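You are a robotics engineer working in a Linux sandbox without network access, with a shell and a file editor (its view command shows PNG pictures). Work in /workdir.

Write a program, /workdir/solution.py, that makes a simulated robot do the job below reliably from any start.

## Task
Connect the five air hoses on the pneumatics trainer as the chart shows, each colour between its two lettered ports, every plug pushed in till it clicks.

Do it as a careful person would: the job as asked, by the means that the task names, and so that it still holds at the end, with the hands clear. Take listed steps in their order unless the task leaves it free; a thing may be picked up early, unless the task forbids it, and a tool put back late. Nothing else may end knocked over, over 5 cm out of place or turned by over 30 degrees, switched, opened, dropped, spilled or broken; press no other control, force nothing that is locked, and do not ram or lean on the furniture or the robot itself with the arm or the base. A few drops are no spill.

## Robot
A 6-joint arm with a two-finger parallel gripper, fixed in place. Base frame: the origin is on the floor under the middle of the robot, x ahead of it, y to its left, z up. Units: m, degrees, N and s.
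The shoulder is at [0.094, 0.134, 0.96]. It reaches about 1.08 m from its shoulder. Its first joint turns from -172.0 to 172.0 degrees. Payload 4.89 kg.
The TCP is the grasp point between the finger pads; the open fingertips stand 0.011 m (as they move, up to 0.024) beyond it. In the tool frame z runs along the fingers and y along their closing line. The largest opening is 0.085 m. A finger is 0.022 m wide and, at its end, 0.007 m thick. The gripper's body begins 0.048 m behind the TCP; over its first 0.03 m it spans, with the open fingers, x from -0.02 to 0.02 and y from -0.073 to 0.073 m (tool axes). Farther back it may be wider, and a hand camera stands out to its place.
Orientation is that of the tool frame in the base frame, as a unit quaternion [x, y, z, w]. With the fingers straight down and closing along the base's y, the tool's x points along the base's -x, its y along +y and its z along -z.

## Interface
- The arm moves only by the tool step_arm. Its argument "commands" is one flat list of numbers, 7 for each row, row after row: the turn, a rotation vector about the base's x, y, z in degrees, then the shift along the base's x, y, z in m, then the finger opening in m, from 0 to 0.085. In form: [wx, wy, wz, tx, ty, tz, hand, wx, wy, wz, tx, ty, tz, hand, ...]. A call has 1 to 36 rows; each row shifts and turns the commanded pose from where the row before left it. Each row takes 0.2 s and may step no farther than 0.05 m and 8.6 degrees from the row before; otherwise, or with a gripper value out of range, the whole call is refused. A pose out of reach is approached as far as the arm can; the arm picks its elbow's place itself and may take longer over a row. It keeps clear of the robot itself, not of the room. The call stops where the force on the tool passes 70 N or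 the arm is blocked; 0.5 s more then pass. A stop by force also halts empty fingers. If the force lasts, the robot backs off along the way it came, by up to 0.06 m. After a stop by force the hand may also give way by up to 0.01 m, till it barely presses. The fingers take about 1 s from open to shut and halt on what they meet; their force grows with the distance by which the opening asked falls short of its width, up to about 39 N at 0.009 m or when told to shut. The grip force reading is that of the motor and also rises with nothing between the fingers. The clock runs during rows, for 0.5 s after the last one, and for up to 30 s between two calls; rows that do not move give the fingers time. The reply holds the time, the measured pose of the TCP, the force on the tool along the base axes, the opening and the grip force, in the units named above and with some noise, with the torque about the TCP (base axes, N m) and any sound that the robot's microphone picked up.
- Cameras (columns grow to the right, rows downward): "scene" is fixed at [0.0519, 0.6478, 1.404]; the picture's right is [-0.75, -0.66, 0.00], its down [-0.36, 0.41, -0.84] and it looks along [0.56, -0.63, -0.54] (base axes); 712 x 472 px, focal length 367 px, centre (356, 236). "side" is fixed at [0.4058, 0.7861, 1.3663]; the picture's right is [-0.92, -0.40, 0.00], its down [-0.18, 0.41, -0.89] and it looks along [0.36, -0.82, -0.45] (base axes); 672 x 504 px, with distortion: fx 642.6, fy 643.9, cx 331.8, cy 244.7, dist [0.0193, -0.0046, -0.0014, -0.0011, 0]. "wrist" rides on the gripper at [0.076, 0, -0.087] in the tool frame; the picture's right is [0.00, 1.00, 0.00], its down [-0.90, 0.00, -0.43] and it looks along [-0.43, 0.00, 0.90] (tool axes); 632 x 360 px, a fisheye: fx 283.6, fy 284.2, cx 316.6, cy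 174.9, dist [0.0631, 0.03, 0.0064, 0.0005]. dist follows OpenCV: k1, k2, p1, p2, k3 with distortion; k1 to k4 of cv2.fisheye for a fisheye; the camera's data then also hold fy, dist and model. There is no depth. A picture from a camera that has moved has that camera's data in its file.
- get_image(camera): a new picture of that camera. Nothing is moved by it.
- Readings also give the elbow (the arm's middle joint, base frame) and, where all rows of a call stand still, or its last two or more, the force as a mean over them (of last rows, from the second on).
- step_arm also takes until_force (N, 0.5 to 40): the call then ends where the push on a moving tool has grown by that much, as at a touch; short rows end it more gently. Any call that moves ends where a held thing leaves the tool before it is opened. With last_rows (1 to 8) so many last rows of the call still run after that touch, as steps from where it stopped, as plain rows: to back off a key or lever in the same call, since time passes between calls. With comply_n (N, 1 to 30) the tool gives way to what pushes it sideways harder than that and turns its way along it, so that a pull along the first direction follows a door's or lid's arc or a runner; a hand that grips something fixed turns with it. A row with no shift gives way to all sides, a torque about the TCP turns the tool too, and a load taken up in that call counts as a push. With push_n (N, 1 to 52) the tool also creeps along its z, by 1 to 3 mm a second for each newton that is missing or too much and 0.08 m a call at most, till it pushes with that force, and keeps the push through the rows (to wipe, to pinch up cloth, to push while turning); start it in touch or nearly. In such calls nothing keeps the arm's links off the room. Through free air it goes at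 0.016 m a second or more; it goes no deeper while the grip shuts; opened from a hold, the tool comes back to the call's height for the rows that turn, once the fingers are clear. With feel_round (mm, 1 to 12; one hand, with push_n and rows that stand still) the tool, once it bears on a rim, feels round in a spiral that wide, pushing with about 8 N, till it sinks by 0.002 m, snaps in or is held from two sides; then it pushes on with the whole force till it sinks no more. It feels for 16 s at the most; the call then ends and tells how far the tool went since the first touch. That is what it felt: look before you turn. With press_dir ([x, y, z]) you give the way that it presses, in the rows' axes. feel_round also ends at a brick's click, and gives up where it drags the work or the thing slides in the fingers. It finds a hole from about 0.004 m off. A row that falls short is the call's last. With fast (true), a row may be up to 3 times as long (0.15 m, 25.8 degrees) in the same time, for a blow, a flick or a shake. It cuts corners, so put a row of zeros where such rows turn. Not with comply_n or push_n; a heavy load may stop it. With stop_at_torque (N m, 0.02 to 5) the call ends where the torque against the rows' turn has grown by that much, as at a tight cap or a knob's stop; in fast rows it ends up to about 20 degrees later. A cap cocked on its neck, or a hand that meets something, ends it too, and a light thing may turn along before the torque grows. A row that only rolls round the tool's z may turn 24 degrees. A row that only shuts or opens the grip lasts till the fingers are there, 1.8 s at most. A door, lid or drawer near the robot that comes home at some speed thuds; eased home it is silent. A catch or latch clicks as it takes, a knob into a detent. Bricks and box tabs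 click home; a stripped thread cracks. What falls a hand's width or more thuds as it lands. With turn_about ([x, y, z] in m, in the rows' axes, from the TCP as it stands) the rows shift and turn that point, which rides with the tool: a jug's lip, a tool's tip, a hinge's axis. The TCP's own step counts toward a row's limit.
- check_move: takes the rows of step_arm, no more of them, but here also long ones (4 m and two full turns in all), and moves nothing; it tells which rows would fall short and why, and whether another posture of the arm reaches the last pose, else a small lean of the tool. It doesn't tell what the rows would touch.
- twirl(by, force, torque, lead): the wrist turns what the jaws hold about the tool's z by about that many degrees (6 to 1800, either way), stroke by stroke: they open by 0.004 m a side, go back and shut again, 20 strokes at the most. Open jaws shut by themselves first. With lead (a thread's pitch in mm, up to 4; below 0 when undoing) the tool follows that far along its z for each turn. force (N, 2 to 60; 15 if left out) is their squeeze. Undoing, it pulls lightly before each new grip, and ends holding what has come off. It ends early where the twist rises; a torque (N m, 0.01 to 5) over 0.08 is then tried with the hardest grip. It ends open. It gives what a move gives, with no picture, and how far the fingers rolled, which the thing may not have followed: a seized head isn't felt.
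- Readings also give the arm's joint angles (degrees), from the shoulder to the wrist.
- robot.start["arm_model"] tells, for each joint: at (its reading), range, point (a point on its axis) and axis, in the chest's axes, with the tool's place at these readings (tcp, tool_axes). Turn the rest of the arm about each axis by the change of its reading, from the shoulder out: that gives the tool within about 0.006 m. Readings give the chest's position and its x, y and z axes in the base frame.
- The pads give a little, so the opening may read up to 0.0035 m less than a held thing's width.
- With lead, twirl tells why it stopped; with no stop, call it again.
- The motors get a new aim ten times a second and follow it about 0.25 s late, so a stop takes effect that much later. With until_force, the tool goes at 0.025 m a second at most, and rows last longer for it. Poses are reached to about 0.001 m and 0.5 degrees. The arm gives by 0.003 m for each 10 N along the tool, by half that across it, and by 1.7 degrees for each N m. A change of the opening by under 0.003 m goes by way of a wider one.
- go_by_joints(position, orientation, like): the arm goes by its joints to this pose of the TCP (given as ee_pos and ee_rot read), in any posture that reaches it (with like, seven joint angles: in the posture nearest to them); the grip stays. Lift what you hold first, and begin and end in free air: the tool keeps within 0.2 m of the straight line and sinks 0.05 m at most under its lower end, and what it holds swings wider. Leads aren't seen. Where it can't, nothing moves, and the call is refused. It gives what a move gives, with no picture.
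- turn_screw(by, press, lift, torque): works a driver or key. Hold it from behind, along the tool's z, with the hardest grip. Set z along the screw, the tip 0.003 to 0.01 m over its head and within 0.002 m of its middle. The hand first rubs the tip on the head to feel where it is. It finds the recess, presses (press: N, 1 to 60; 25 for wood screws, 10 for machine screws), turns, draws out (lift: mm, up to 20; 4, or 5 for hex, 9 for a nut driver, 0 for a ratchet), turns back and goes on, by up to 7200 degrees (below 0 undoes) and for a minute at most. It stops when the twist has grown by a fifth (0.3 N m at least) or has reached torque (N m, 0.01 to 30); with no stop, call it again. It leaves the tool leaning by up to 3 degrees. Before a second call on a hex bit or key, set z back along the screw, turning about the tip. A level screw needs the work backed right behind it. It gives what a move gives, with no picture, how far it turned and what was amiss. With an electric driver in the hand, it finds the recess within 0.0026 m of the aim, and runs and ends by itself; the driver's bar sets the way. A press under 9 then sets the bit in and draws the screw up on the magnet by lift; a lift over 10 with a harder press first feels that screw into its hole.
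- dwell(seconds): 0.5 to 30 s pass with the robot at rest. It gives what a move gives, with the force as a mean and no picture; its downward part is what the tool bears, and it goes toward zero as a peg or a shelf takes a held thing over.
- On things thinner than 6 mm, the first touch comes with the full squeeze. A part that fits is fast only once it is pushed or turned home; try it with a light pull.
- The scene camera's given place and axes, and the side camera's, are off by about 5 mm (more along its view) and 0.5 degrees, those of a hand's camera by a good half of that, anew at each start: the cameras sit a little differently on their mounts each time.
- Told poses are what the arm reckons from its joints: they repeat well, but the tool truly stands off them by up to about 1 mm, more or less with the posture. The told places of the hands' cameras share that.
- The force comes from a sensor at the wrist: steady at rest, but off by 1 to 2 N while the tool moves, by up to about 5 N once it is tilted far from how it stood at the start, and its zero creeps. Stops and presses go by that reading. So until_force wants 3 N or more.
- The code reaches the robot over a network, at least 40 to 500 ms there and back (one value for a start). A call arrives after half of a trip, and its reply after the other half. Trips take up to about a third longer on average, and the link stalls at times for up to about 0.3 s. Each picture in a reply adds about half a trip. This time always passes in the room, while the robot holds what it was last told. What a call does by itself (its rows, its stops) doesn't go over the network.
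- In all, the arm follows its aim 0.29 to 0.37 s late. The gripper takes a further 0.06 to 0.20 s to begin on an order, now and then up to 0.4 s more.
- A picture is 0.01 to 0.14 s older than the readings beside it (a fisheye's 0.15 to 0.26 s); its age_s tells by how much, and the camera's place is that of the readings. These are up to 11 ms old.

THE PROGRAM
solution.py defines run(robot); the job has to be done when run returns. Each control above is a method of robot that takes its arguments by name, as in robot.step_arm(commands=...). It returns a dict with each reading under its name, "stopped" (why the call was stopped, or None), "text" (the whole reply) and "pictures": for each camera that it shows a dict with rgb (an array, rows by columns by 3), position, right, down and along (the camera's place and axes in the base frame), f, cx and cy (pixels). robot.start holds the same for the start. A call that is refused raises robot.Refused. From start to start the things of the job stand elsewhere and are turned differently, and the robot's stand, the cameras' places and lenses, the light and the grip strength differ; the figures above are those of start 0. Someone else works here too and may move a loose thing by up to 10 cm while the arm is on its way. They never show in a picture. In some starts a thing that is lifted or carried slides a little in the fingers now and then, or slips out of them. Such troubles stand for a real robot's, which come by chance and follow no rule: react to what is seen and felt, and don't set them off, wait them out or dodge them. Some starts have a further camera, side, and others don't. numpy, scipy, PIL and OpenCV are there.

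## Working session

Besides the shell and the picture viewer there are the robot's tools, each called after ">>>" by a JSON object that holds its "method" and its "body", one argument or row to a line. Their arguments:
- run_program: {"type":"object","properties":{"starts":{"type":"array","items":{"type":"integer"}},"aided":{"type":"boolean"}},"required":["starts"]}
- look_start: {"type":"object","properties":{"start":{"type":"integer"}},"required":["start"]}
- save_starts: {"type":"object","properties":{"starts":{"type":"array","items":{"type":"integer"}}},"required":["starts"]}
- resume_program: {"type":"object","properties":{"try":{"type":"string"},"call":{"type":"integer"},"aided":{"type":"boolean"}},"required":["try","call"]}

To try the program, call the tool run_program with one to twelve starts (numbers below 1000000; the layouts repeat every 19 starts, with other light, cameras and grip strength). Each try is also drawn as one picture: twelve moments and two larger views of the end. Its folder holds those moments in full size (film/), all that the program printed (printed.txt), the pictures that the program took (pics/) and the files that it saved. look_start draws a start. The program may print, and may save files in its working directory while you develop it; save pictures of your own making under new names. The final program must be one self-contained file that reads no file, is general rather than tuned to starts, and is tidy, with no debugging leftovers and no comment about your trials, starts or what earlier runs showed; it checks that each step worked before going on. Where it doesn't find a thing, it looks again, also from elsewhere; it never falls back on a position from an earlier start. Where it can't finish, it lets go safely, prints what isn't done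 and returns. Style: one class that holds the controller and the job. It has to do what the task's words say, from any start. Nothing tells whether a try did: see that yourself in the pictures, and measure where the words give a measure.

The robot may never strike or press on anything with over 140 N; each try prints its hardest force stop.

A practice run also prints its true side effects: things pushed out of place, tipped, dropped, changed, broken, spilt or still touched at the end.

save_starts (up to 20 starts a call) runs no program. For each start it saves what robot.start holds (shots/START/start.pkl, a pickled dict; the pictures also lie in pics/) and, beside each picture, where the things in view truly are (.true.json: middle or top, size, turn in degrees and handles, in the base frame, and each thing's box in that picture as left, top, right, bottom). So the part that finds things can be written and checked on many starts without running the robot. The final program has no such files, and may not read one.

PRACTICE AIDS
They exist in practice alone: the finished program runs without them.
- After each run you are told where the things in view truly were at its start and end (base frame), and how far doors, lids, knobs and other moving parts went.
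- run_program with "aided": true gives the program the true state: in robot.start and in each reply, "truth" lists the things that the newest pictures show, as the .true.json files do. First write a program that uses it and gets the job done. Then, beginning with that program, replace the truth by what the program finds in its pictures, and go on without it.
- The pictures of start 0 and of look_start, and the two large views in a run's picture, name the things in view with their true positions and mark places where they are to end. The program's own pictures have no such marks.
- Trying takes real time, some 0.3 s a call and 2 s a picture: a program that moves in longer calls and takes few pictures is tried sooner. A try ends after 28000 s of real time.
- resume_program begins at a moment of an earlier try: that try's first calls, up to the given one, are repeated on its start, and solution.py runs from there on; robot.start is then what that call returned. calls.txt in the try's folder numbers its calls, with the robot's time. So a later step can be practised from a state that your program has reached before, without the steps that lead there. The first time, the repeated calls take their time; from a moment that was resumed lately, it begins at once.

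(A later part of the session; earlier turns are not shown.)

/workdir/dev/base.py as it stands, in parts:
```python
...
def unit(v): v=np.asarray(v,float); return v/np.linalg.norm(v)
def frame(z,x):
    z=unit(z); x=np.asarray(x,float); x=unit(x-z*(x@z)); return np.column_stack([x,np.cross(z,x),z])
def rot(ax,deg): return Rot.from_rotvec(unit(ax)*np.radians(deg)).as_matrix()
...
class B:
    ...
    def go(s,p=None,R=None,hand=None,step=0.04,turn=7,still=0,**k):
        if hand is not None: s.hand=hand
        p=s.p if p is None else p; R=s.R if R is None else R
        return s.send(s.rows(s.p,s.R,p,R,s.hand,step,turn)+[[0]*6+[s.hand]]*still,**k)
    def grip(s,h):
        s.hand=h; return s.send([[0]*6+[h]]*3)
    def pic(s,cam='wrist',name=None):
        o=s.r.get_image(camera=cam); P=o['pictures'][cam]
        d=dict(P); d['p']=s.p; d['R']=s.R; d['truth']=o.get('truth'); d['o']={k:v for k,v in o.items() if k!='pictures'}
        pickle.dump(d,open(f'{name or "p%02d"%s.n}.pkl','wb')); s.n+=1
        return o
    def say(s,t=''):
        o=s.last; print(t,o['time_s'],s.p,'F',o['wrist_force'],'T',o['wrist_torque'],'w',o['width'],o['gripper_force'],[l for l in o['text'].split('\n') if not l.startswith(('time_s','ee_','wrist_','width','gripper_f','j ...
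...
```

>>> {"method": "run_program", "body": {
  "starts": [9],
  "aided": true
}}

```text
start 9: the program ran to its end; ended at 35 s after 26 calls; force stops 0; side effects: none; picture: runs/002_start9/film.png
truly, at the start (base frame, m): red air hose middle [0.736, -0.233, 0.853]; red hose plug middle [0.639, -0.214, 0.856], turned -176.0 degrees; red hose plug middle [0.64, -0.254, 0.856], turned 158.0 degrees; yellow air hose middle [0.745, 0.379, 0.853]; yellow hose plug middle [0.648, 0.4, 0.856], turned 179.0 degrees; yellow hose plug middle [0.648, 0.36, 0.856], turned 175.0 degrees; blue air hose middle [0.817, -0.345, 0.853]; blue hose plug middle [0.733, -0.295, 0.856], turned 161.0 degrees; blue hose plug middle [0.72, -0.333, 0.856], turned -178.0 degrees; green air hose middle [0.798, 0.458, 0.853]; green hose plug middle [0.703, 0.48, 0.856], turned 168.0 degrees; green hose plug middle [0.702, 0.44, 0.856], turned 166.0 degrees; orange air hose middle [0.78, 0.305, 0.853]; orange hose plug middle [0.684, 0.325, 0.856], turned -179.0 degrees; orange hose plug middle [0.684, 0.286, 0.856], turned 174.0 degrees; pneumatics trainer middle [0.68, 0.032, 0.879], turned -94.0 degrees
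truly, at the end (base frame, m): red air hose middle [0.736, -0.233, 0.853]; red hose plug middle [0.639, -0.214, 0.856], turned -176.0 degrees; red hose plug middle [0.64, -0.254, 0.856], turned 158.0 degrees; yellow air hose middle [0.745, 0.379, 0.853]; yellow hose plug middle [0.648, 0.4, 0.856], turned 179.0 degrees; yellow hose plug middle [0.648, 0.36, 0.856], turned 175.0 degrees; blue air hose middle [0.817, -0.345, 0.853]; blue hose plug middle [0.733, -0.295, 0.856], turned 161.0 degrees; blue hose plug middle [0.72, -0.333, 0.856], turned -178.0 degrees; green air hose middle [0.798, 0.458, 0.853]; green hose plug middle [0.703, 0.48, 0.856], turned 168.0 degrees; green hose plug middle [0.702, 0.44, 0.856], turned 166.0 degrees; orange air hose middle [0.78, 0.305, 0.853]; orange hose plug middle [0.684, 0.325, 0.856], turned -179.0 degrees; orange hose plug middle [0.684, 0.286, 0.856], turned 174.0 degrees; pneumatics trainer middle [0.68, 0.032, 0.879], turned -94.0 degrees
ize': [0.013, 0.015, 0.046], 'yaw': 166.0, 'tilt': 90, 'foot_top_z': [0.85, 0.863]}, {'name': 'orange air hose', 'centre': [0.78, 0.305, 0.853], 'corners': [[0.842, 0.288, 0.852], [0.843, 0.321, 0.852], [0.705, 0.325, 0.856], [0.705, 0.285, 0.856]], 'top_z': 0.857}, {'name': 'orange hose plug', 'centre': [0.684, 0.325, 0.856], 'size': [0.013, 0.015, 0.046], 'yaw': -179.0, 'tilt': 90, 'foot_top_z': [0.85, 0.863]}, {'name': 'orange hose plug', 'centre': [0.684, 0.286, 0.856], 'size': [0.013, 0.015, 0.046], 'yaw': 174.0, 'tilt': 90, 'foot_top_z': [0.85, 0.863]}, {'name': 'pneumatics trainer', 'centre': [0.68, 0.032, 0.879], 'size': [0.42, 0.22, 0.058], 'yaw': -94.0, 'tilt': 0, 'foot_top_z': [0.85, 0.908]}]
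a 2.2 [0.644  0.0324 1.123 ] F [-0.3, -0.3, -0.2] T [0.03, -0.03, 0.01] w 0.0853 0.2 ['mean force: [0.21, -0.71, -0.07]']
dict_keys(['stopped', 'text', 'time_s', 'ee_pos', 'ee_rot', 'wrist_force', 'mean force', 'wrist_torque', 'width', 'gripper_force', 'joint angles', 'elbow', "joints allow a turn about the tool's z of", 'chest position', 'chest axes', 'truth', 'pictures']) dict_keys([]) 0.9212522506713867
dict_keys(['stopped', 'text', 'taken', 'truth', 'pictures']) taken 2.058511734008789
[0.6654 0.162  0.9981] 4.8 [0.665  0.162  0.9985] F [-0.2, -0.3, 0.2] T [0.04, -0.03, -0.02] w 0.0853 0.1 ['mean force: [0.22, -0.01, -0.11]']
[0.693  0.162  0.9976] 7.3 [0.6933 0.1616 0.9976] F [0.6, 0.4, 0.1] T [-0.05, 0.03, 0.0] w 0.0853 0.1 ['mean force: [1.02, 0.34, 0.62]']
[0.6654 0.032  0.9981] 9.9 [0.6648 0.0324 0.9982] F [0.2, -0.2, 0.0] T [0.0, 0.03, -0.02] w 0.0853 0.1 ['mean force: [-0.32, -0.55, -0.13]']
[0.693  0.032  0.9976] 12.4 [0.6927 0.0318 0.9974] F [1.0, 0.6, 0.2] T [-0.1, 0.11, -0.01] w 0.0853 0.1 ['mean force: [1.11, 0.57, 0.6]']
[ 0.6654 -0.098   0.9981] 14.9 [ 0.6655 -0.0977  0.9974] F [0.3, -0.2, 0.0] T [0.02, 0.08, 0.0] w 0.0853 0.0 ['mean force: [-0.49, -0.52, 0.29]']
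[ 0.693  -0.098   0.9976] 17.5 [ 0.6928 -0.0987  0.998 ] F [0.6, 0.4, 0.3] T [-0.09, 0.06, 0.0] w 0.0853 0.0 ['mean force: [0.92, 0.63, 0.66]']
[0.726  0.305  0.9082] 24.1 [0.7269 0.3044 0.9075] F [-0.6, -0.6, 0.1] T [0.08, -0.04, -0.06] w 0.0853 0.0 ['mean force: [0.17, -0.43, -0.49]']
[0.6826 0.305  0.923 ] 28.4 [0.6834 0.3056 0.923 ] F [0.8, 0.8, 0.0] T [-0.12, 0.07, 0.01] w 0.0853 0.1 ['mean force: [1.29, 0.5, -0.13]']
[0.6914 0.3253 0.9194] 33.8 [0.6911 0.3255 0.9192] F [0.7, -0.1, -0.1] T [0.03, 0.09, 0.0] w 0.0853 0.1 ['mean force: [0.64, -0.05, -0.29]']
28.410402536392212
```

```bash
cd /workdir; ls runs runs/002_start9 runs/002_start9/*/; head -c 600 runs/002_start9/printed.txt; cat runs/002_start9/calls.txt | cut -c1-200 | head; cat > dev/m.py <<'E'
import sys,cv2,pickle,numpy as np
def load(f):
    if f.endswith('.pkl'): return cv2.cvtColor(pickle.load(open(f,'rb'))['rgb'],cv2.COLOR_RGB2BGR)
    return cv2.imread(f)
def mont(ims,cols,out):
    h=max(i.shape[0] for i in ims); w=max(i.shape[1] for i in ims); rows=-(-len(ims)//cols)
    M=np.zeros((rows*h,cols*w,3),np.uint8)
    for k,i in enumerate(ims): M[k//cols*h:k//cols*h+i.shape[0],k%cols*w:k%cols*w+i.shape[1]]=i
    cv2.imwrite(out,M)
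if __name__=='__main__':
    cols=int(sys.argv[1]); sc=float(sys.argv[2]); fs=sys.argv[3:]; crop=None
    if ',' in fs[0]: crop=list(map(int,fs[0].split(','))); fs=fs[1:]
    ims=[]
    for f in fs:
        i=load(f)
        if crop: i=i[crop[1]:crop[3],crop[0]:crop[2]]
        i=cv2.resize(i,None,fx=sc,fy=sc,interpolation=cv2.INTER_CUBIC if sc>1 else cv2.INTER_AREA)
        cv2.putText(i,f.split('/')[-1][:-4],(3,13),0,0.45,(0,255,255),1); ims.append(i)
    mont(ims,cols,'/workdir/v/m.png')
E
python3 dev/m.py 2 1.5 $(find runs/002_start9 -name 'p0[0-5].pkl'|sort)
```

```text
runs:
002_start9

runs/002_start9:
calls.txt
film
film.png
p00.pkl
p01.pkl
p02.pkl
p03.pkl
p04.pkl
p05.pkl
p06.pkl
p07.pkl
p08.pkl
p09.pkl
p10.pkl
p11.pkl
pics
printed.txt
solution.py

runs/002_start9/film/:
00_0s.png
01_7s.png
02_7s.png
03_12s.png
04_17s.png
05_17s.png
06_24s.png
07_24s.png
08_32s.png
09_35s.png
10_35s.png
11_35s.png

runs/002_start9/pics/:
000_scene.json
000_scene.png
000_side.json
000_side.png
000_wrist.json
000_wrist.png
002_wrist.json
002_wrist.png
004_wrist.json
004_wrist.png
007_wrist.json
007_wrist.png
009_wrist.json
009_wrist.png
012_wrist.json
012_wrist.png
014_wrist.json
014_wrist.png
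017_wrist.json
017_wrist.png
022_wrist.json
022_wrist.png
025_wrist.json
025_wrist.png
029_wrist.json
029_wrist.png
030_side.json
030_side.png
031_scene.json
031_scene.png
/workdir/runs/002_start9 ['.link', 'solution.py', 'printed.txt', 'pics']
[{'name': 'red air hose', 'centre': [0.736, -0.233, 0.853], 'corners': [[0.801, -0.244, 0.852], [0.799, -0.215, 0.852], [0.66, -0.214, 0.856], [0.66, -0.254, 0.856]], 'top_z': 0.857}, {'name': 'red hose plug', 'centre': [0.639, -0.214, 0.856], 'size': [0.013, 0.015, 0.046], 'yaw': -176.0, 'tilt': 90, 'foot_top_z': [0.85, 0.863]}, {'name': 'red hose plug', 'centre': [0.64, -0.254, 0.856], 'size': [0.013, 0.015, 0.046], 'yaw': 158.0, 'tilt': 90, 'foot_top_z': [0.85, 0.863]}, {'name': 'yellow air hose', 'centre': [0.745, 0.31 2.2 s step_arm
2 2.4 s get_image
3 4.8 s step_arm
4 5.0 s get_image
5 7.3 s step_arm
6 7.5 s get_image
7 9.9 s step_arm
8 10.1 s get_image
9 12.4 s step_arm
10 12.6 s get_image
```

View /workdir/v/m.png

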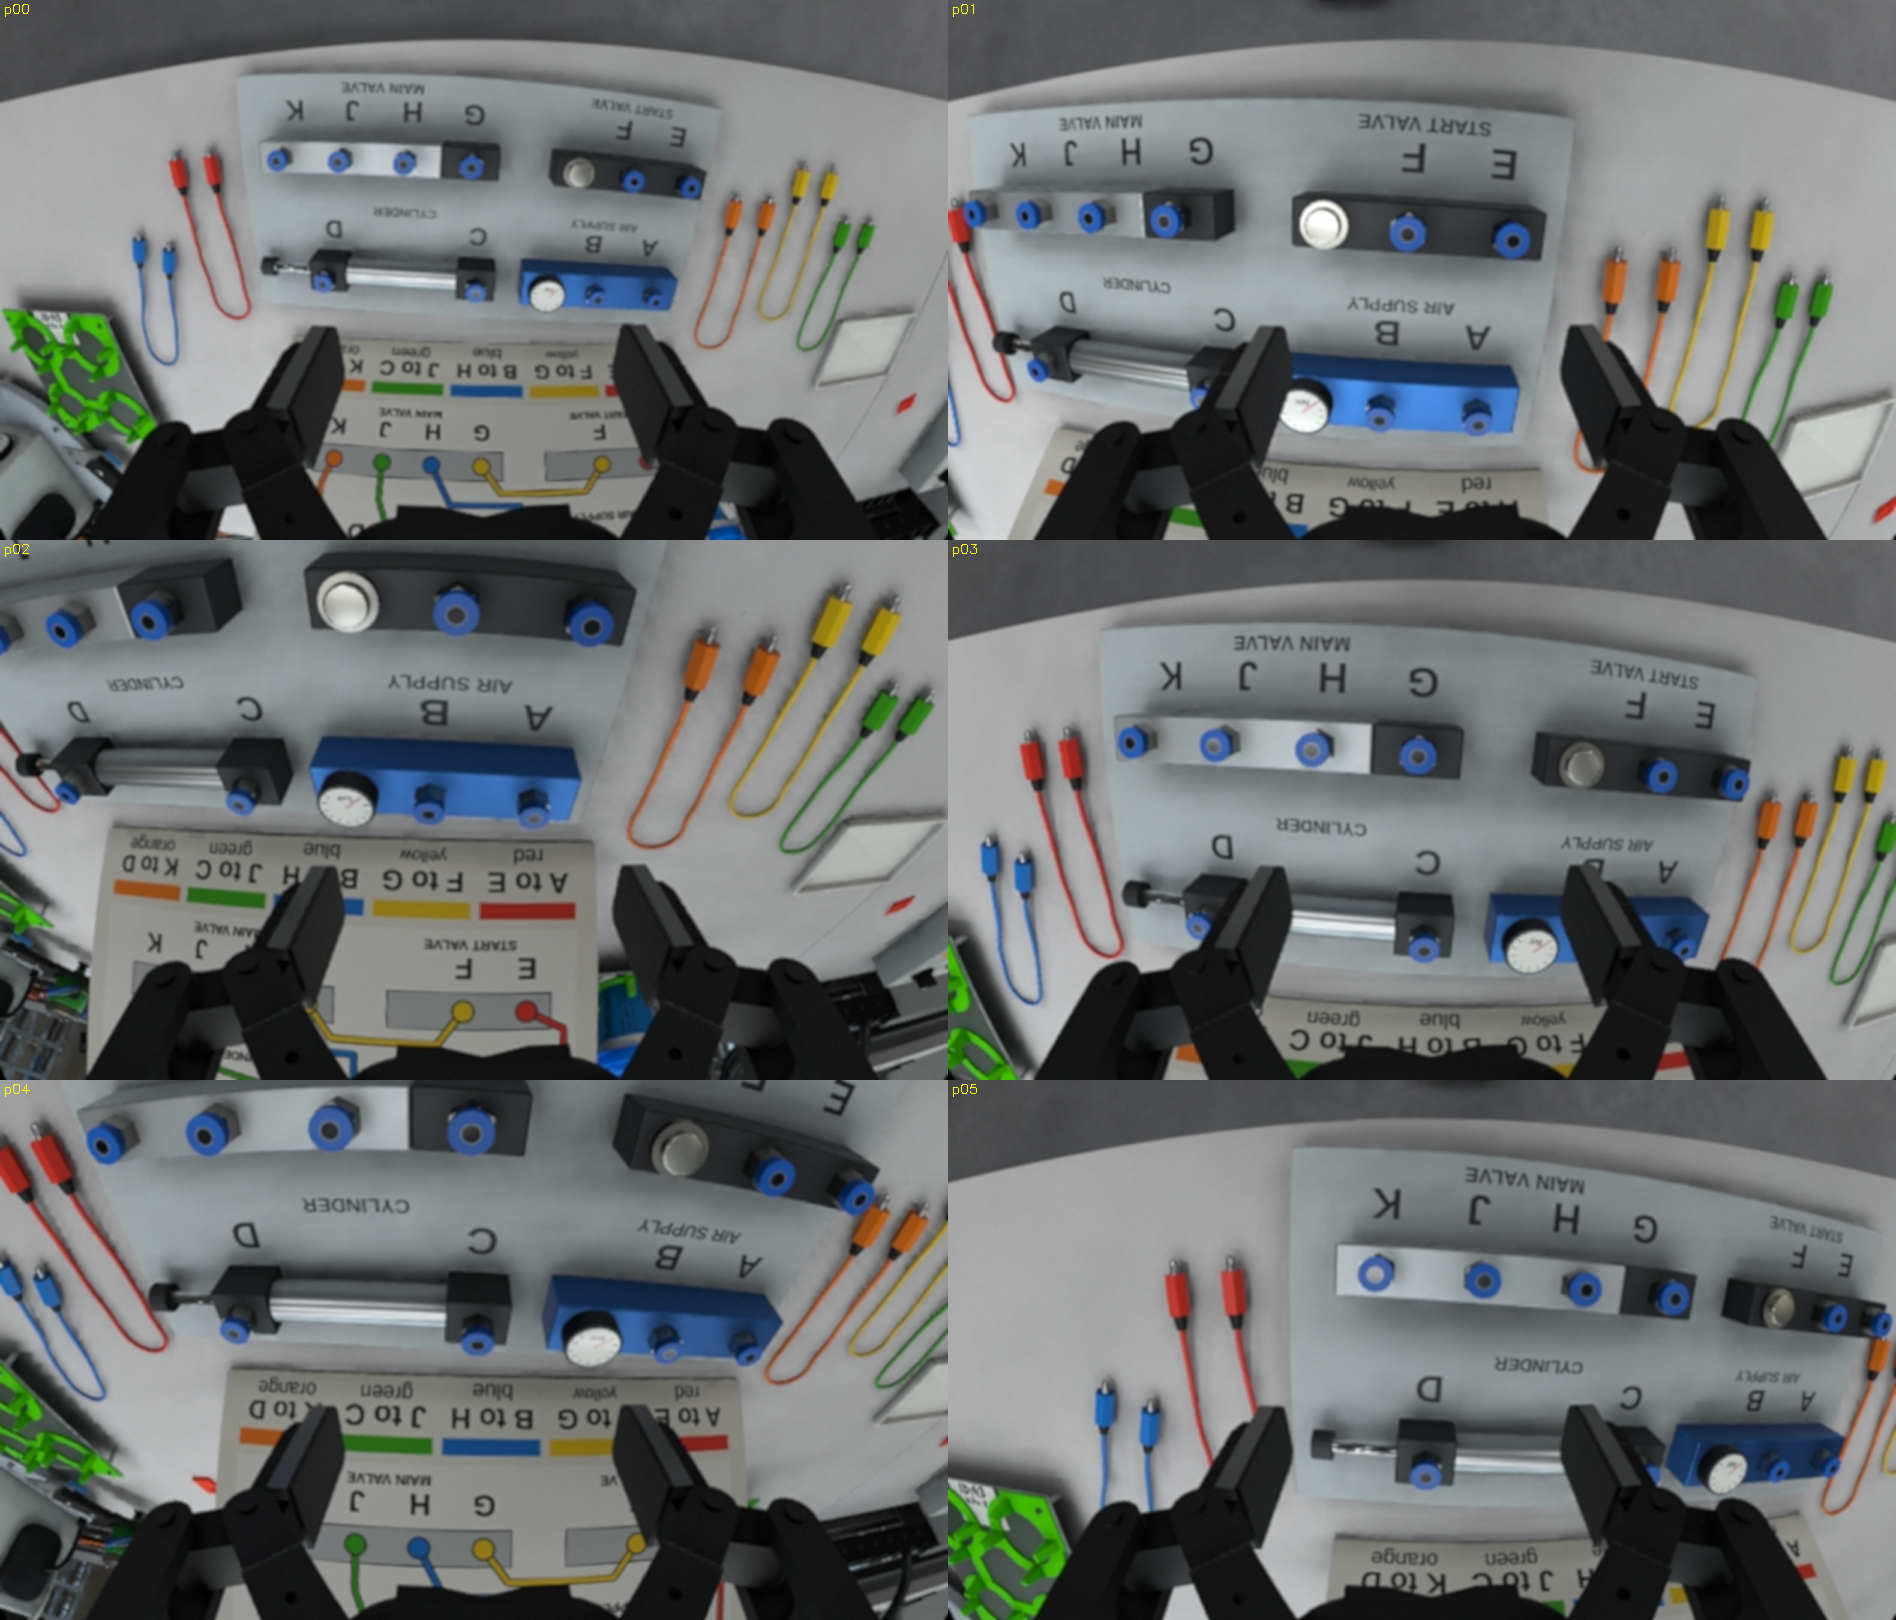

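View /workdir/runs/002_start9/film.png

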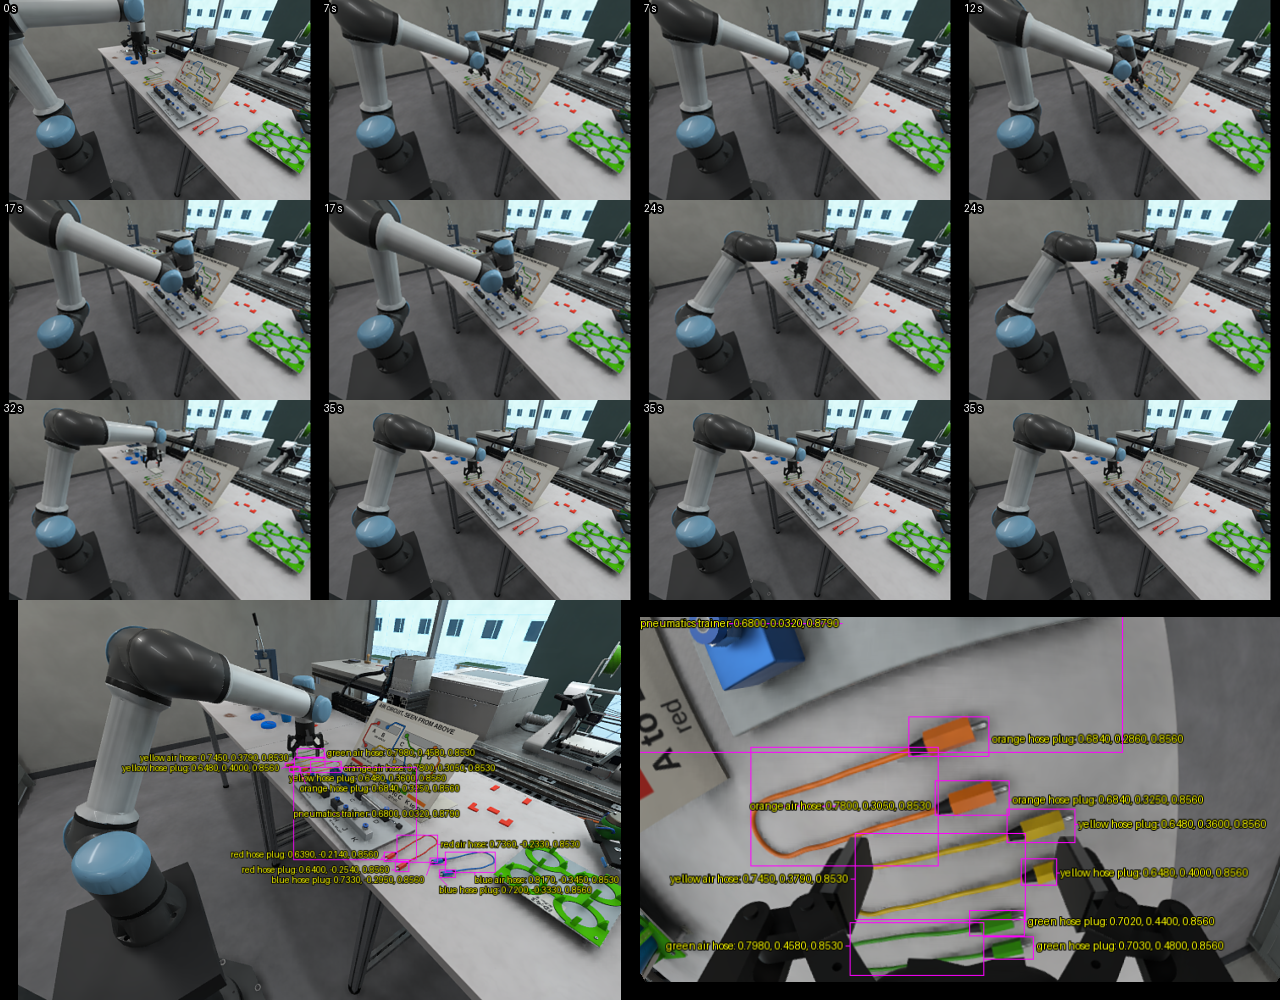

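```bash
cd /workdir; python3 dev/m.py 2 3 200,60,500,260 runs/002_start9/p0[789].pkl runs/002_start9/p06.pkl; cp v/m.png v/a.png;  python3 dev/m.py 2 1.4 runs/002_start9/p1[01].pkl
```

```text
(no output)
```

View /workdir/v/a.png

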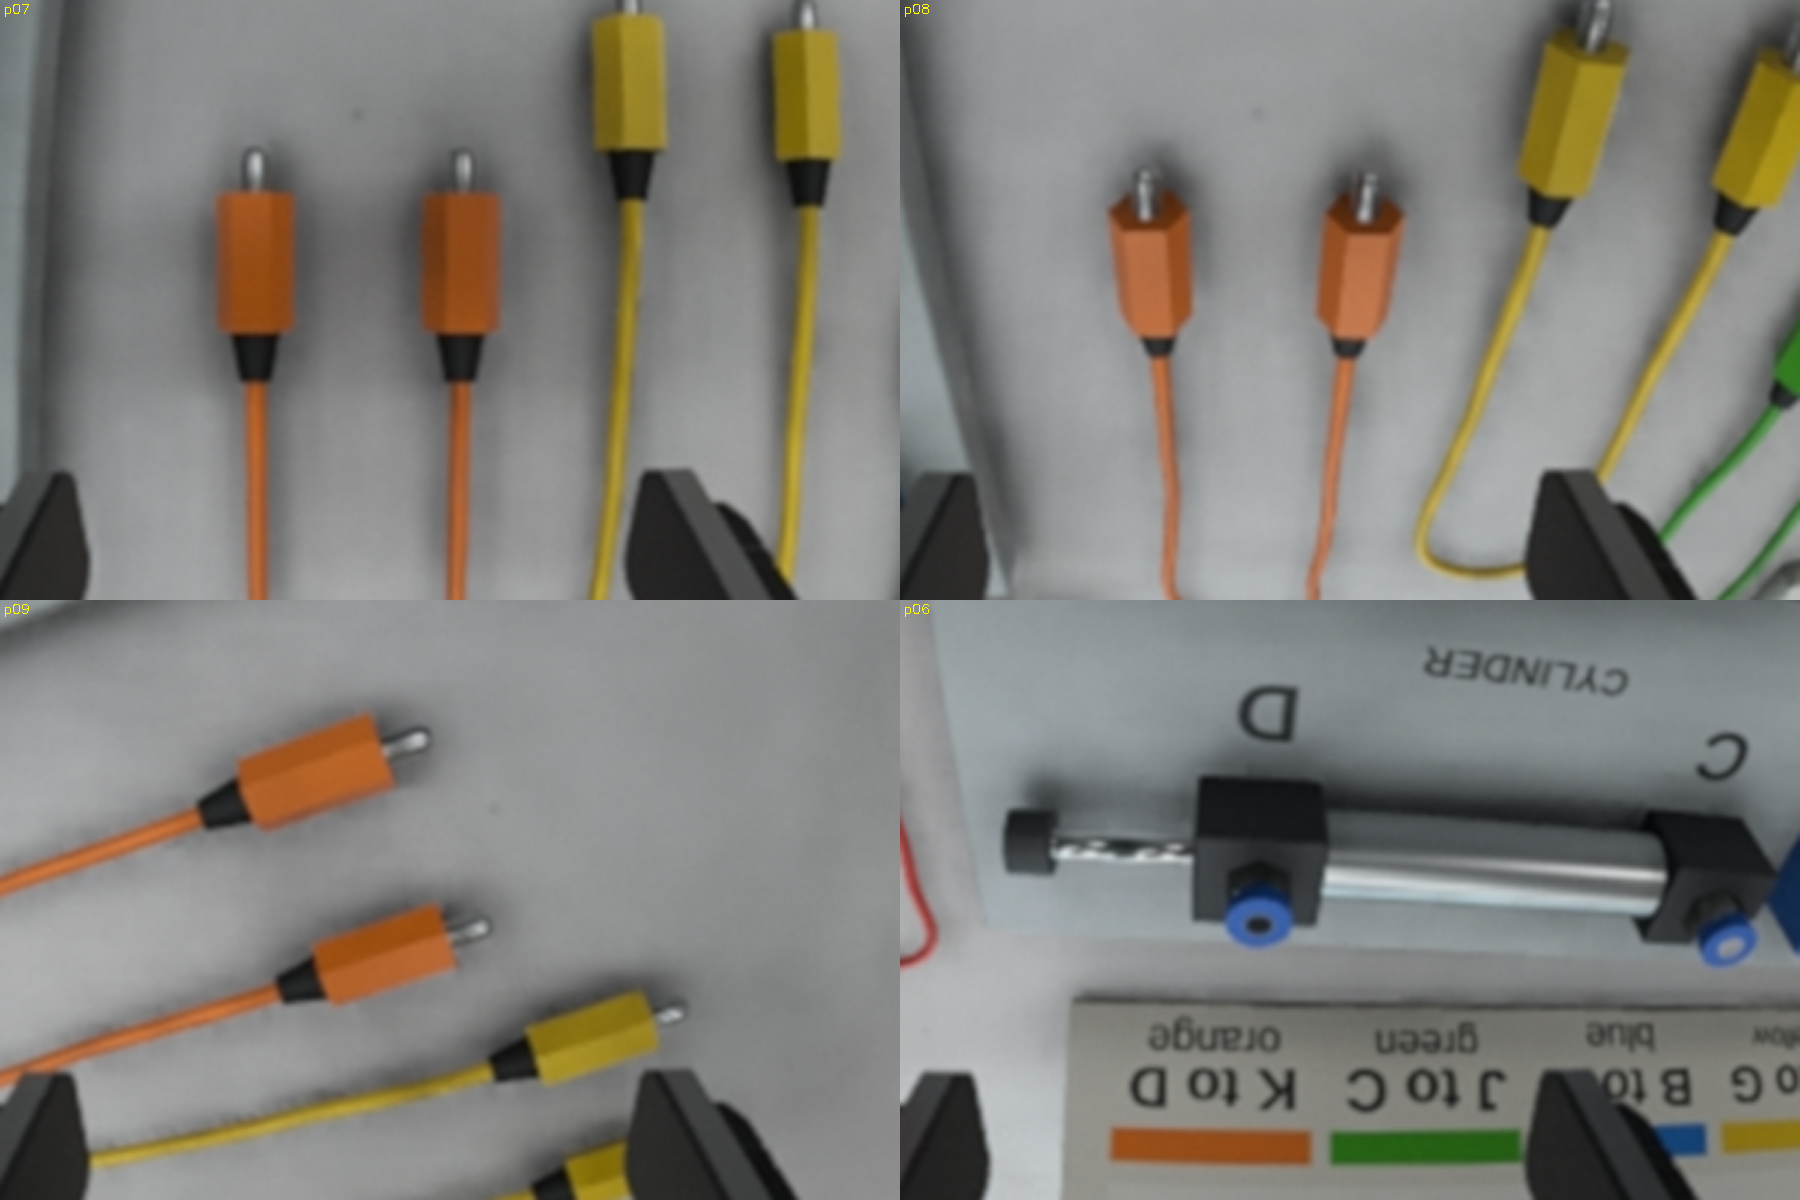

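View /workdir/v/m.png

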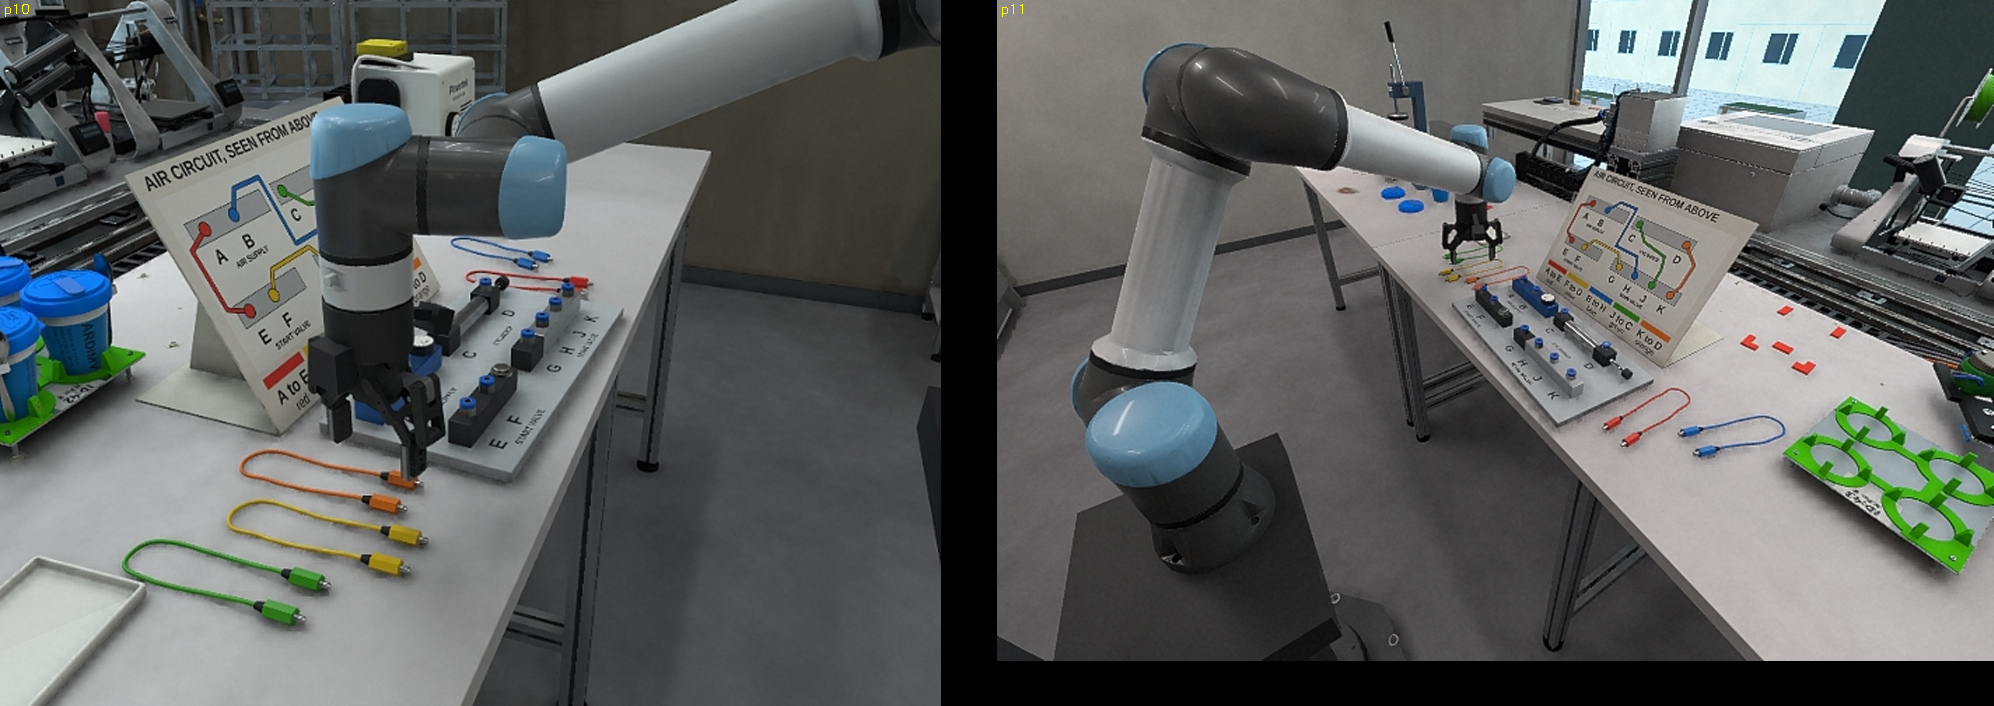

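```bash
cd /workdir; cat > dev/cam.py <<'E'
import numpy as np, cv2, pickle
from scipy.optimize import least_squares
from scipy.spatial.transform import Rotation as Rot
np.set_printoptions(precision=4,suppress=True,linewidth=160)
class Cam:
    def __init__(s,P):
        if isinstance(P,str): P=pickle.load(open(P,'rb'))
        s.P=P; s.rgb=P['rgb']; s.o=np.array(P['position'],float)
        M=np.column_stack([P['right'],P['down'],P['along']]); u,_,v=np.linalg.svd(M); s.M=u@v
        s.K=np.array([[P['f'],0,P['cx']],[0,P.get('fy',P['f']),P['cy']],[0,0,1.]]); s.d=np.array(P.get('dist',np.zeros(5)),float); s.fish=P.get('model')=='fisheye'
    def proj(s,X):
        X=np.asarray(X,float); c=((X.reshape(-1,3)-s.o)@s.M)
        if s.fish: uv=cv2.fisheye.projectPoints(c[None],np.zeros(3),np.zeros(3),s.K,s.d)[0]
        else: uv=cv2.projectPoints(c,np.zeros(3),np.zeros(3),s.K,s.d)[0]
        return uv.reshape(X.shape[:-1]+(2,))
    def ray(s,uv):
        uv=np.asarray(uv,float); q=uv.reshape(-1,1,2)
        n=(cv2.fisheye.undistortPoints(q,s.K,s.d) if s.fish else cv2.undistortPoints(q,s.K,s.d)).reshape(-1,2)
        r=np.c_[n,np.ones(len(n))]@s.M.T; r/=np.linalg.norm(r,axis=1)[:,None]
        return r.reshape(uv.shape[:-1]+(3,))
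    def onz(s,uv,z):
        r=s.ray(uv); return s.o+r*((z-s.o[2])/r[...,2])[...,None]
def tri(obs):
    A=np.zeros((3,3)); b=np.zeros(3)
    for c,uv in obs:
        r=c.ray(uv); Q=np.eye(3)-np.outer(r,r); A+=Q; b+=Q@c.o
    return np.linalg.solve(A,b)
E
cat > dev/g1.py <<'E'
from cam import *
from m import mont
C=[Cam(f'../runs/002_start9/p0{i}.pkl') for i in range(7)]
a=np.radians(-4); Rb=np.array([[np.cos(a),-np.sin(a),0],[np.sin(a),np.cos(a),0],[0,0,1]]); c=np.array([0.68,0.032,0])
px=dict(K=(277,160),J=(339,161),H=(404,163),G=(471,167),F=(633,181),E=(690,187),D=(323,282),C=(476,291),B=(598,299),A=(655,301))
for k,v in px.items(): print(k,(C[0].onz(np.array(v)/1.5,0.908)-c)@Rb)
def T(*o): return (tri([(C[i],(np.array([u-948*(i%2),v-540*(i//2)])+.5)/1.5-.5) for i,u,v in o])-c)@Rb
print('F',T((1,1408,234),(2,456,615),(3,1661,776),(4,776,1177)))
print('E',T((1,1513,241),(2,591,626),(3,1735,784),(4,857,1198)))
print('G',T((1,1164,221),(2,149,621),(3,1418,757),(4,471,1133),(5,1675,1299)))
print('H',T((1,1089,217),(2,62,629),(3,1311,750),(4,330,1129),(5,1585,1290)))
print('K',T((3,1130,743),(4,103,1145),(5,1375,1274)))
print('C',T((2,239,803),(3,1423,950),(4,478,1342)))
print('D',T((2,66,793),(4,234,1331),(5,1425,1477)))
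print('B',T((1,1380,420),(2,429,812),(4,670,1353),(5,1778,1471)))
print('A',T((1,1477,425),(2,534,817),(4,748,1356)))
print('button',T((1,1323,224),(2,346,606),(3,1583,765),(4,681,1154)))
print('gauge',T((2,347,806),(3,1531,951),(4,593,1347),(5,1728,1473)))
print('chart low',T((2,110,826),(4,232,1368)),T((1,1540,468),(2,594,841),(4,740,1378)))
print('main valve',T((3,1116,716),(5,1337,1244)),T((3,1463,728),(1,1233,190),(5,1695,1275)),T((3,1461,778),(4,527,1154),(5,1692,1319)))
print('start',T((1,1545,213),(2,635,590)),T((1,1541,260),(2,625,644)),T((1,1293,247),(2,309,628)))
print('supply',T((1,1520,387),(2,580,777)),T((1,1514,433),(2,573,821)),T((2,311,765),(4,543,1316)))
print('rod',T((2,25,765),(3,1133,893),(4,161,1297),(5,1322,1444)))
print('board',T((1,1575,117),(3,1758,678)),T((3,1102,630),(5,1293,1148)))
S=Cam('../runs/002_start9/p10.pkl'); Sc=Cam('../runs/002_start9/p11.pkl')
for a,b in [((126,175),(1594,165)),((343,98),(1757,224)),((281,432),(1553,252))]:
    print('chart',(tri([(S,np.array(a)/1.4),(Sc,(np.array(b)-[997,0])/1.4)])-c)@Rb)
E
cd dev; python3 g1.py; cd ..
cat > dev/e2.py <<'E'
def gframe(d,a):
    d=unit(d); a=np.radians(a); return frame(np.cos(a)*np.array([0,0,-1])+np.sin(a)*d,d)
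def plugs(o,c): return [(t['centre'],t['yaw'],t['tilt']) for t in o['truth'] if t['name']==c+' hose plug']
def run(robot):
    b=B(robot)
    pl=np.array([0.684,0.3255,0.8565]); R=gframe([-1,0,0],45)
    g=np.array([-0.003,0,0.02])
    p=pl-R@g
    b.go(p+[0,0,0.15],R,hand=0.03); b.go(p+[0,0,0.015],R,still=2); b.say('above'); b.pic(); b.pic('side')
    b.go(p-[0,0,0.01],R,step=0.001,until_force=4); b.say('touch'); print((b.p-p))
    b.go(b.p+[0,0,0.0015],R,still=2); b.say('up')
    b.grip(0); b.say('grip'); print(plugs(b.pic(),'orange'))
    for i in range(4):
        b.go(b.p+[-0.01,0,0.09],R,step=0.02,still=3); b.say('lift'); print(plugs(b.pic('side'),'orange'))
    b.pic()
    R2=rot([0,1,0],-90)@R
    b.go(b.p,R2,still=3); b.say('turn'); print(plugs(b.pic('side'),'orange')); b.pic()
    b.go(b.p-[0,0,0.1],R2,step=0.02,still=3); b.say('turn'); print(plugs(b.pic('side'),'orange'))
    b.go([b.p[0],b.p[1],0.94],R2,step=0.02,still=3); b.say('turn'); print(plugs(b.pic('side'),'orange')); b.pic()
    print(b.last['text'])
E
cat dev/base.py dev/e2.py > solution.py
```

```text
K [-0.0431 -0.1526  0.908 ]
J [-0.0435 -0.1029  0.908 ]
H [-0.044  -0.0543  0.908 ]
G [-0.0439 -0.0057  0.908 ]
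F [-0.0444  0.1165  0.908 ]
E [-0.0451  0.1654  0.908 ]
D [ 0.0585 -0.1226  0.908 ]
C [0.0572 0.0052 0.908 ]
B [0.0583 0.1083 0.908 ]
A [0.0576 0.161  0.908 ]
F [-0.0423  0.1198  0.9028]
E [-0.0423  0.17    0.9019]
G [-0.0422 -0.0051  0.9037]
H [-0.042  -0.0553  0.903 ]
K [-0.0419 -0.1548  0.9042]
C [0.0622 0.0055 0.9039]
D [ 0.0636 -0.1247  0.9032]
B [0.0621 0.1105 0.9031]
A [0.0636 0.1653 0.9024]
button [-0.0425  0.0778  0.8963]
gauge [0.0618 0.0663 0.9017]
chart low [ 0.1559 -0.1799  0.8546] [0.1409 0.2303 0.8525]
main valve [-0.0548 -0.1767  0.8866] [-0.0561  0.0205  0.8769] [-0.0315  0.0169  0.8913]
start [-0.0594  0.1807  0.9117] [-0.0366  0.1841  0.9064] [-0.0341  0.0652  0.9037]
supply [0.0375 0.1857 0.8993] [0.0663 0.1873 0.9027] [0.0611 0.0413 0.8787]
rod [ 0.0608 -0.185   0.8804]
board [-0.109   0.2088  0.8594] [-0.1067 -0.2105  0.8573]
chart [0.2901 0.2368 1.1244]
chart [ 0.2987 -0.1803  1.1223]
chart [0.1631 0.2362 0.896 ]
```

>>> {"method": "run_program", "body": {
  "starts": [9],
  "aided": true
}}

```text
start 9: the program ran to its end; ended at 30 s after 25 calls; force stops 0; side effects: air orange hose k is still touched; picture: runs/003_start9/film.png
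truly, at the start (base frame, m): red air hose middle [0.736, -0.233, 0.853]; red hose plug middle [0.639, -0.214, 0.856], turned -176.0 degrees; red hose plug middle [0.64, -0.254, 0.856], turned 158.0 degrees; yellow air hose middle [0.745, 0.379, 0.853]; yellow hose plug middle [0.648, 0.4, 0.856], turned 179.0 degrees; yellow hose plug middle [0.648, 0.36, 0.856], turned 175.0 degrees; blue air hose middle [0.817, -0.345, 0.853]; blue hose plug middle [0.733, -0.295, 0.856], turned 161.0 degrees; blue hose plug middle [0.72, -0.333, 0.856], turned -178.0 degrees; green air hose middle [0.798, 0.458, 0.853]; green hose plug middle [0.703, 0.48, 0.856], turned 168.0 degrees; green hose plug middle [0.702, 0.44, 0.856], turned 166.0 degrees; orange air hose middle [0.78, 0.305, 0.853]; orange hose plug middle [0.684, 0.325, 0.856], turned -179.0 degrees; orange hose plug middle [0.684, 0.286, 0.856], turned 174.0 degrees; pneumatics trainer middle [0.68, 0.032, 0.879], turned -94.0 degrees
truly, at the end (base frame, m): red air hose middle [0.736, -0.233, 0.853]; red hose plug middle [0.639, -0.214, 0.856], turned -176.0 degrees; red hose plug middle [0.64, -0.254, 0.856], turned 158.0 degrees; yellow air hose middle [0.745, 0.379, 0.853]; yellow hose plug middle [0.648, 0.4, 0.856], turned 179.0 degrees; yellow hose plug middle [0.648, 0.36, 0.856], turned 175.0 degrees; blue air hose middle [0.817, -0.345, 0.853]; blue hose plug middle [0.733, -0.295, 0.856], turned 161.0 degrees; blue hose plug middle [0.72, -0.333, 0.856], turned -178.0 degrees; green air hose middle [0.798, 0.458, 0.853]; green hose plug middle [0.703, 0.48, 0.856], turned 168.0 degrees; green hose plug middle [0.702, 0.44, 0.856], turned 166.0 degrees; orange air hose middle [0.755, 0.286,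 0.947]; orange hose plug middle [0.697, 0.323, 0.928], turned 1.0 degrees; orange hose plug middle [0.68, 0.275, 0.862], turned 73.0 degrees; pneumatics trainer middle [0.68, 0.032, 0.879], turned -94.0 degrees
0003 -0.0009  0.0018]
up 10.6 [0.6962 0.3244 0.8762] F [-1.2, -1.0, -0.8] T [0.09, 0.03, -0.2] w 0.0304 0.0 ['mean force: [-1.17, -0.96, -0.53]']
grip 12.7 [0.6963 0.3244 0.8762] F [-1.3, -0.7, -0.3] T [0.05, -0.02, -0.17] w 0.0149 24.3 ['mean force: [-1.21, -0.92, -0.46]']
[([0.684, 0.325, 0.857], 92.0, 90), ([0.684, 0.286, 0.856], 174.0, 90)]
lift 15.4 [0.686  0.3244 0.966 ] F [-0.9, -0.5, -1.2] T [0.05, 0.08, -0.12] w 0.0149 23.8 ['mean force: [-1.26, -1.02, -0.49]']
[([0.674, 0.325, 0.946], 47.0, 90), ([0.683, 0.279, 0.856], 98.0, 90)]
lift 17.0 [0.6822 0.3239 0.9828] F [-1.2, -0.7, -0.6] T [0.07, -0.02, -0.17] w 0.0149 23.3 ['out of reach, approached as far as the arm can: row 2 (row 2: joint 3 at its end (1 is at the shoulder); short by 0.019 m and 0.0 degrees)']
[([0.67, 0.324, 0.963], 36.0, 89), ([0.683, 0.279, 0.856], 99.0, 90)]
lift 18.4 [0.6795 0.3234 0.9922] F [-1.0, -1.1, -1.2] T [0.11, 0.07, -0.21] w 0.0149 24.3 ['out of reach, approached as far as the arm can: row 1 (row 1: joint 3 at its end (1 is at the shoulder); short by 0.01 m and 0.0 degrees)']
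[([0.668, 0.324, 0.972], 33.0, 89), ([0.682, 0.279, 0.858], 94.0, 82)]
lift 19.8 [0.6776 0.3222 1.0003] F [-1.2, -1.3, -1.3] T [0.14, 0.05, -0.24] w 0.0149 23.6 ['out of reach, approached as far as the arm can: row 1 (row 1: joint 3 at its end (1 is at the shoulder); short by 0.01 m and 0.0 degrees)']
[([0.666, 0.323, 0.98], 33.0, 89), ([0.681, 0.279, 0.859], 92.0, 78)]
turn 24.5 [0.6775 0.3222 1.0005] F [1.5, 1.1, -0.4] T [-0.15, 0.07, -0.06] w 0.0149 23.6 ['mean force: [1.41, 0.81, 0.24]']
[([0.696, 0.323, 0.988], 1.0, 0), ([0.676, 0.273, 0.866], 71.0, 47)]
turn 27.6 [0.6776 0.3226 0.9003] F [1.7, 0.9, -0.2] T [-0.12, 0.1, -0.04] w 0.0149 23.6 ['mean force: [1.67, 0.92, -0.42]']
[([0.697, 0.323, 0.888], 1.0, 1), ([0.681, 0.275, 0.861], 76.0, 67)]
turn 29.8 [0.6777 0.3228 0.9398] F [1.5, 1.0, -0.4] T [-0.14, 0.06, -0.05] w 0.0149 23.8 ['mean force: [1.39, 0.98, -0.65]']
[([0.697, 0.323, 0.928], 1.0, 1), ([0.68, 0.275, 0.862], 73.0, 62)]
time_s: 29.8
ee_pos: [0.6777, 0.3228, 0.9398]
ee_rot: [0.0, 0.925, -0.001, 0.38]
wrist_force: [1.5, 1.0, -0.4]
mean force: [1.39, 0.98, -0.65]
wrist_torque: [-0.14, 0.06, -0.05]
width: 0.0149
gripper_force: 23.8
joint angles: [21.8, 28.0, 0.0, 110.0, 180.6, 105.2, 15.8]
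elbow: [0.2431, 0.08, 1.335]
joints allow a turn about the tool's z of: [160.0, -190.0]
chest position: [-0.0002, -0.0001, 0.9602]
chest axes: [[1.0, 0.0, 0.0], [0.0, 1.0, 0.0], [0.0, 0.0, 1.0]]
```

```bash
cd /workdir; head -3 runs/003_start9/printed.txt; r=runs/003_start9; python3 dev/m.py 3 1.6 100,150,500,480 $r/p0[1368].pkl $r/p1[01].pkl; cp v/m.png v/a.png;  python3 dev/m.py 3 2.5 190,160,440,360 $r/p0[0279].pkl $r/p12.pkl
```

```text
above 4.4 [0.6965 0.3243 0.8879] F [-1.5, -0.8, -0.7] T [0.09, -0.01, -0.17] w 0.0304 0.1 ['mean force: [-0.89, -0.88, -0.96]']
STOP stopped in row 17: the force on the tool changed by as much as was asked; the commanded pose now lies on the row's line, as far along as the tool got
touch 9.1 [0.6963 0.3246 0.8746] F [-1.6, -1.2, 0.3] T [0.1, -0.07, -0.22] w 0.0304 0.1 ["stopped in row 17: the force on the tool changed by as much as was asked; the commanded pose now lies on the row's line, as far along as the tool got"]
```

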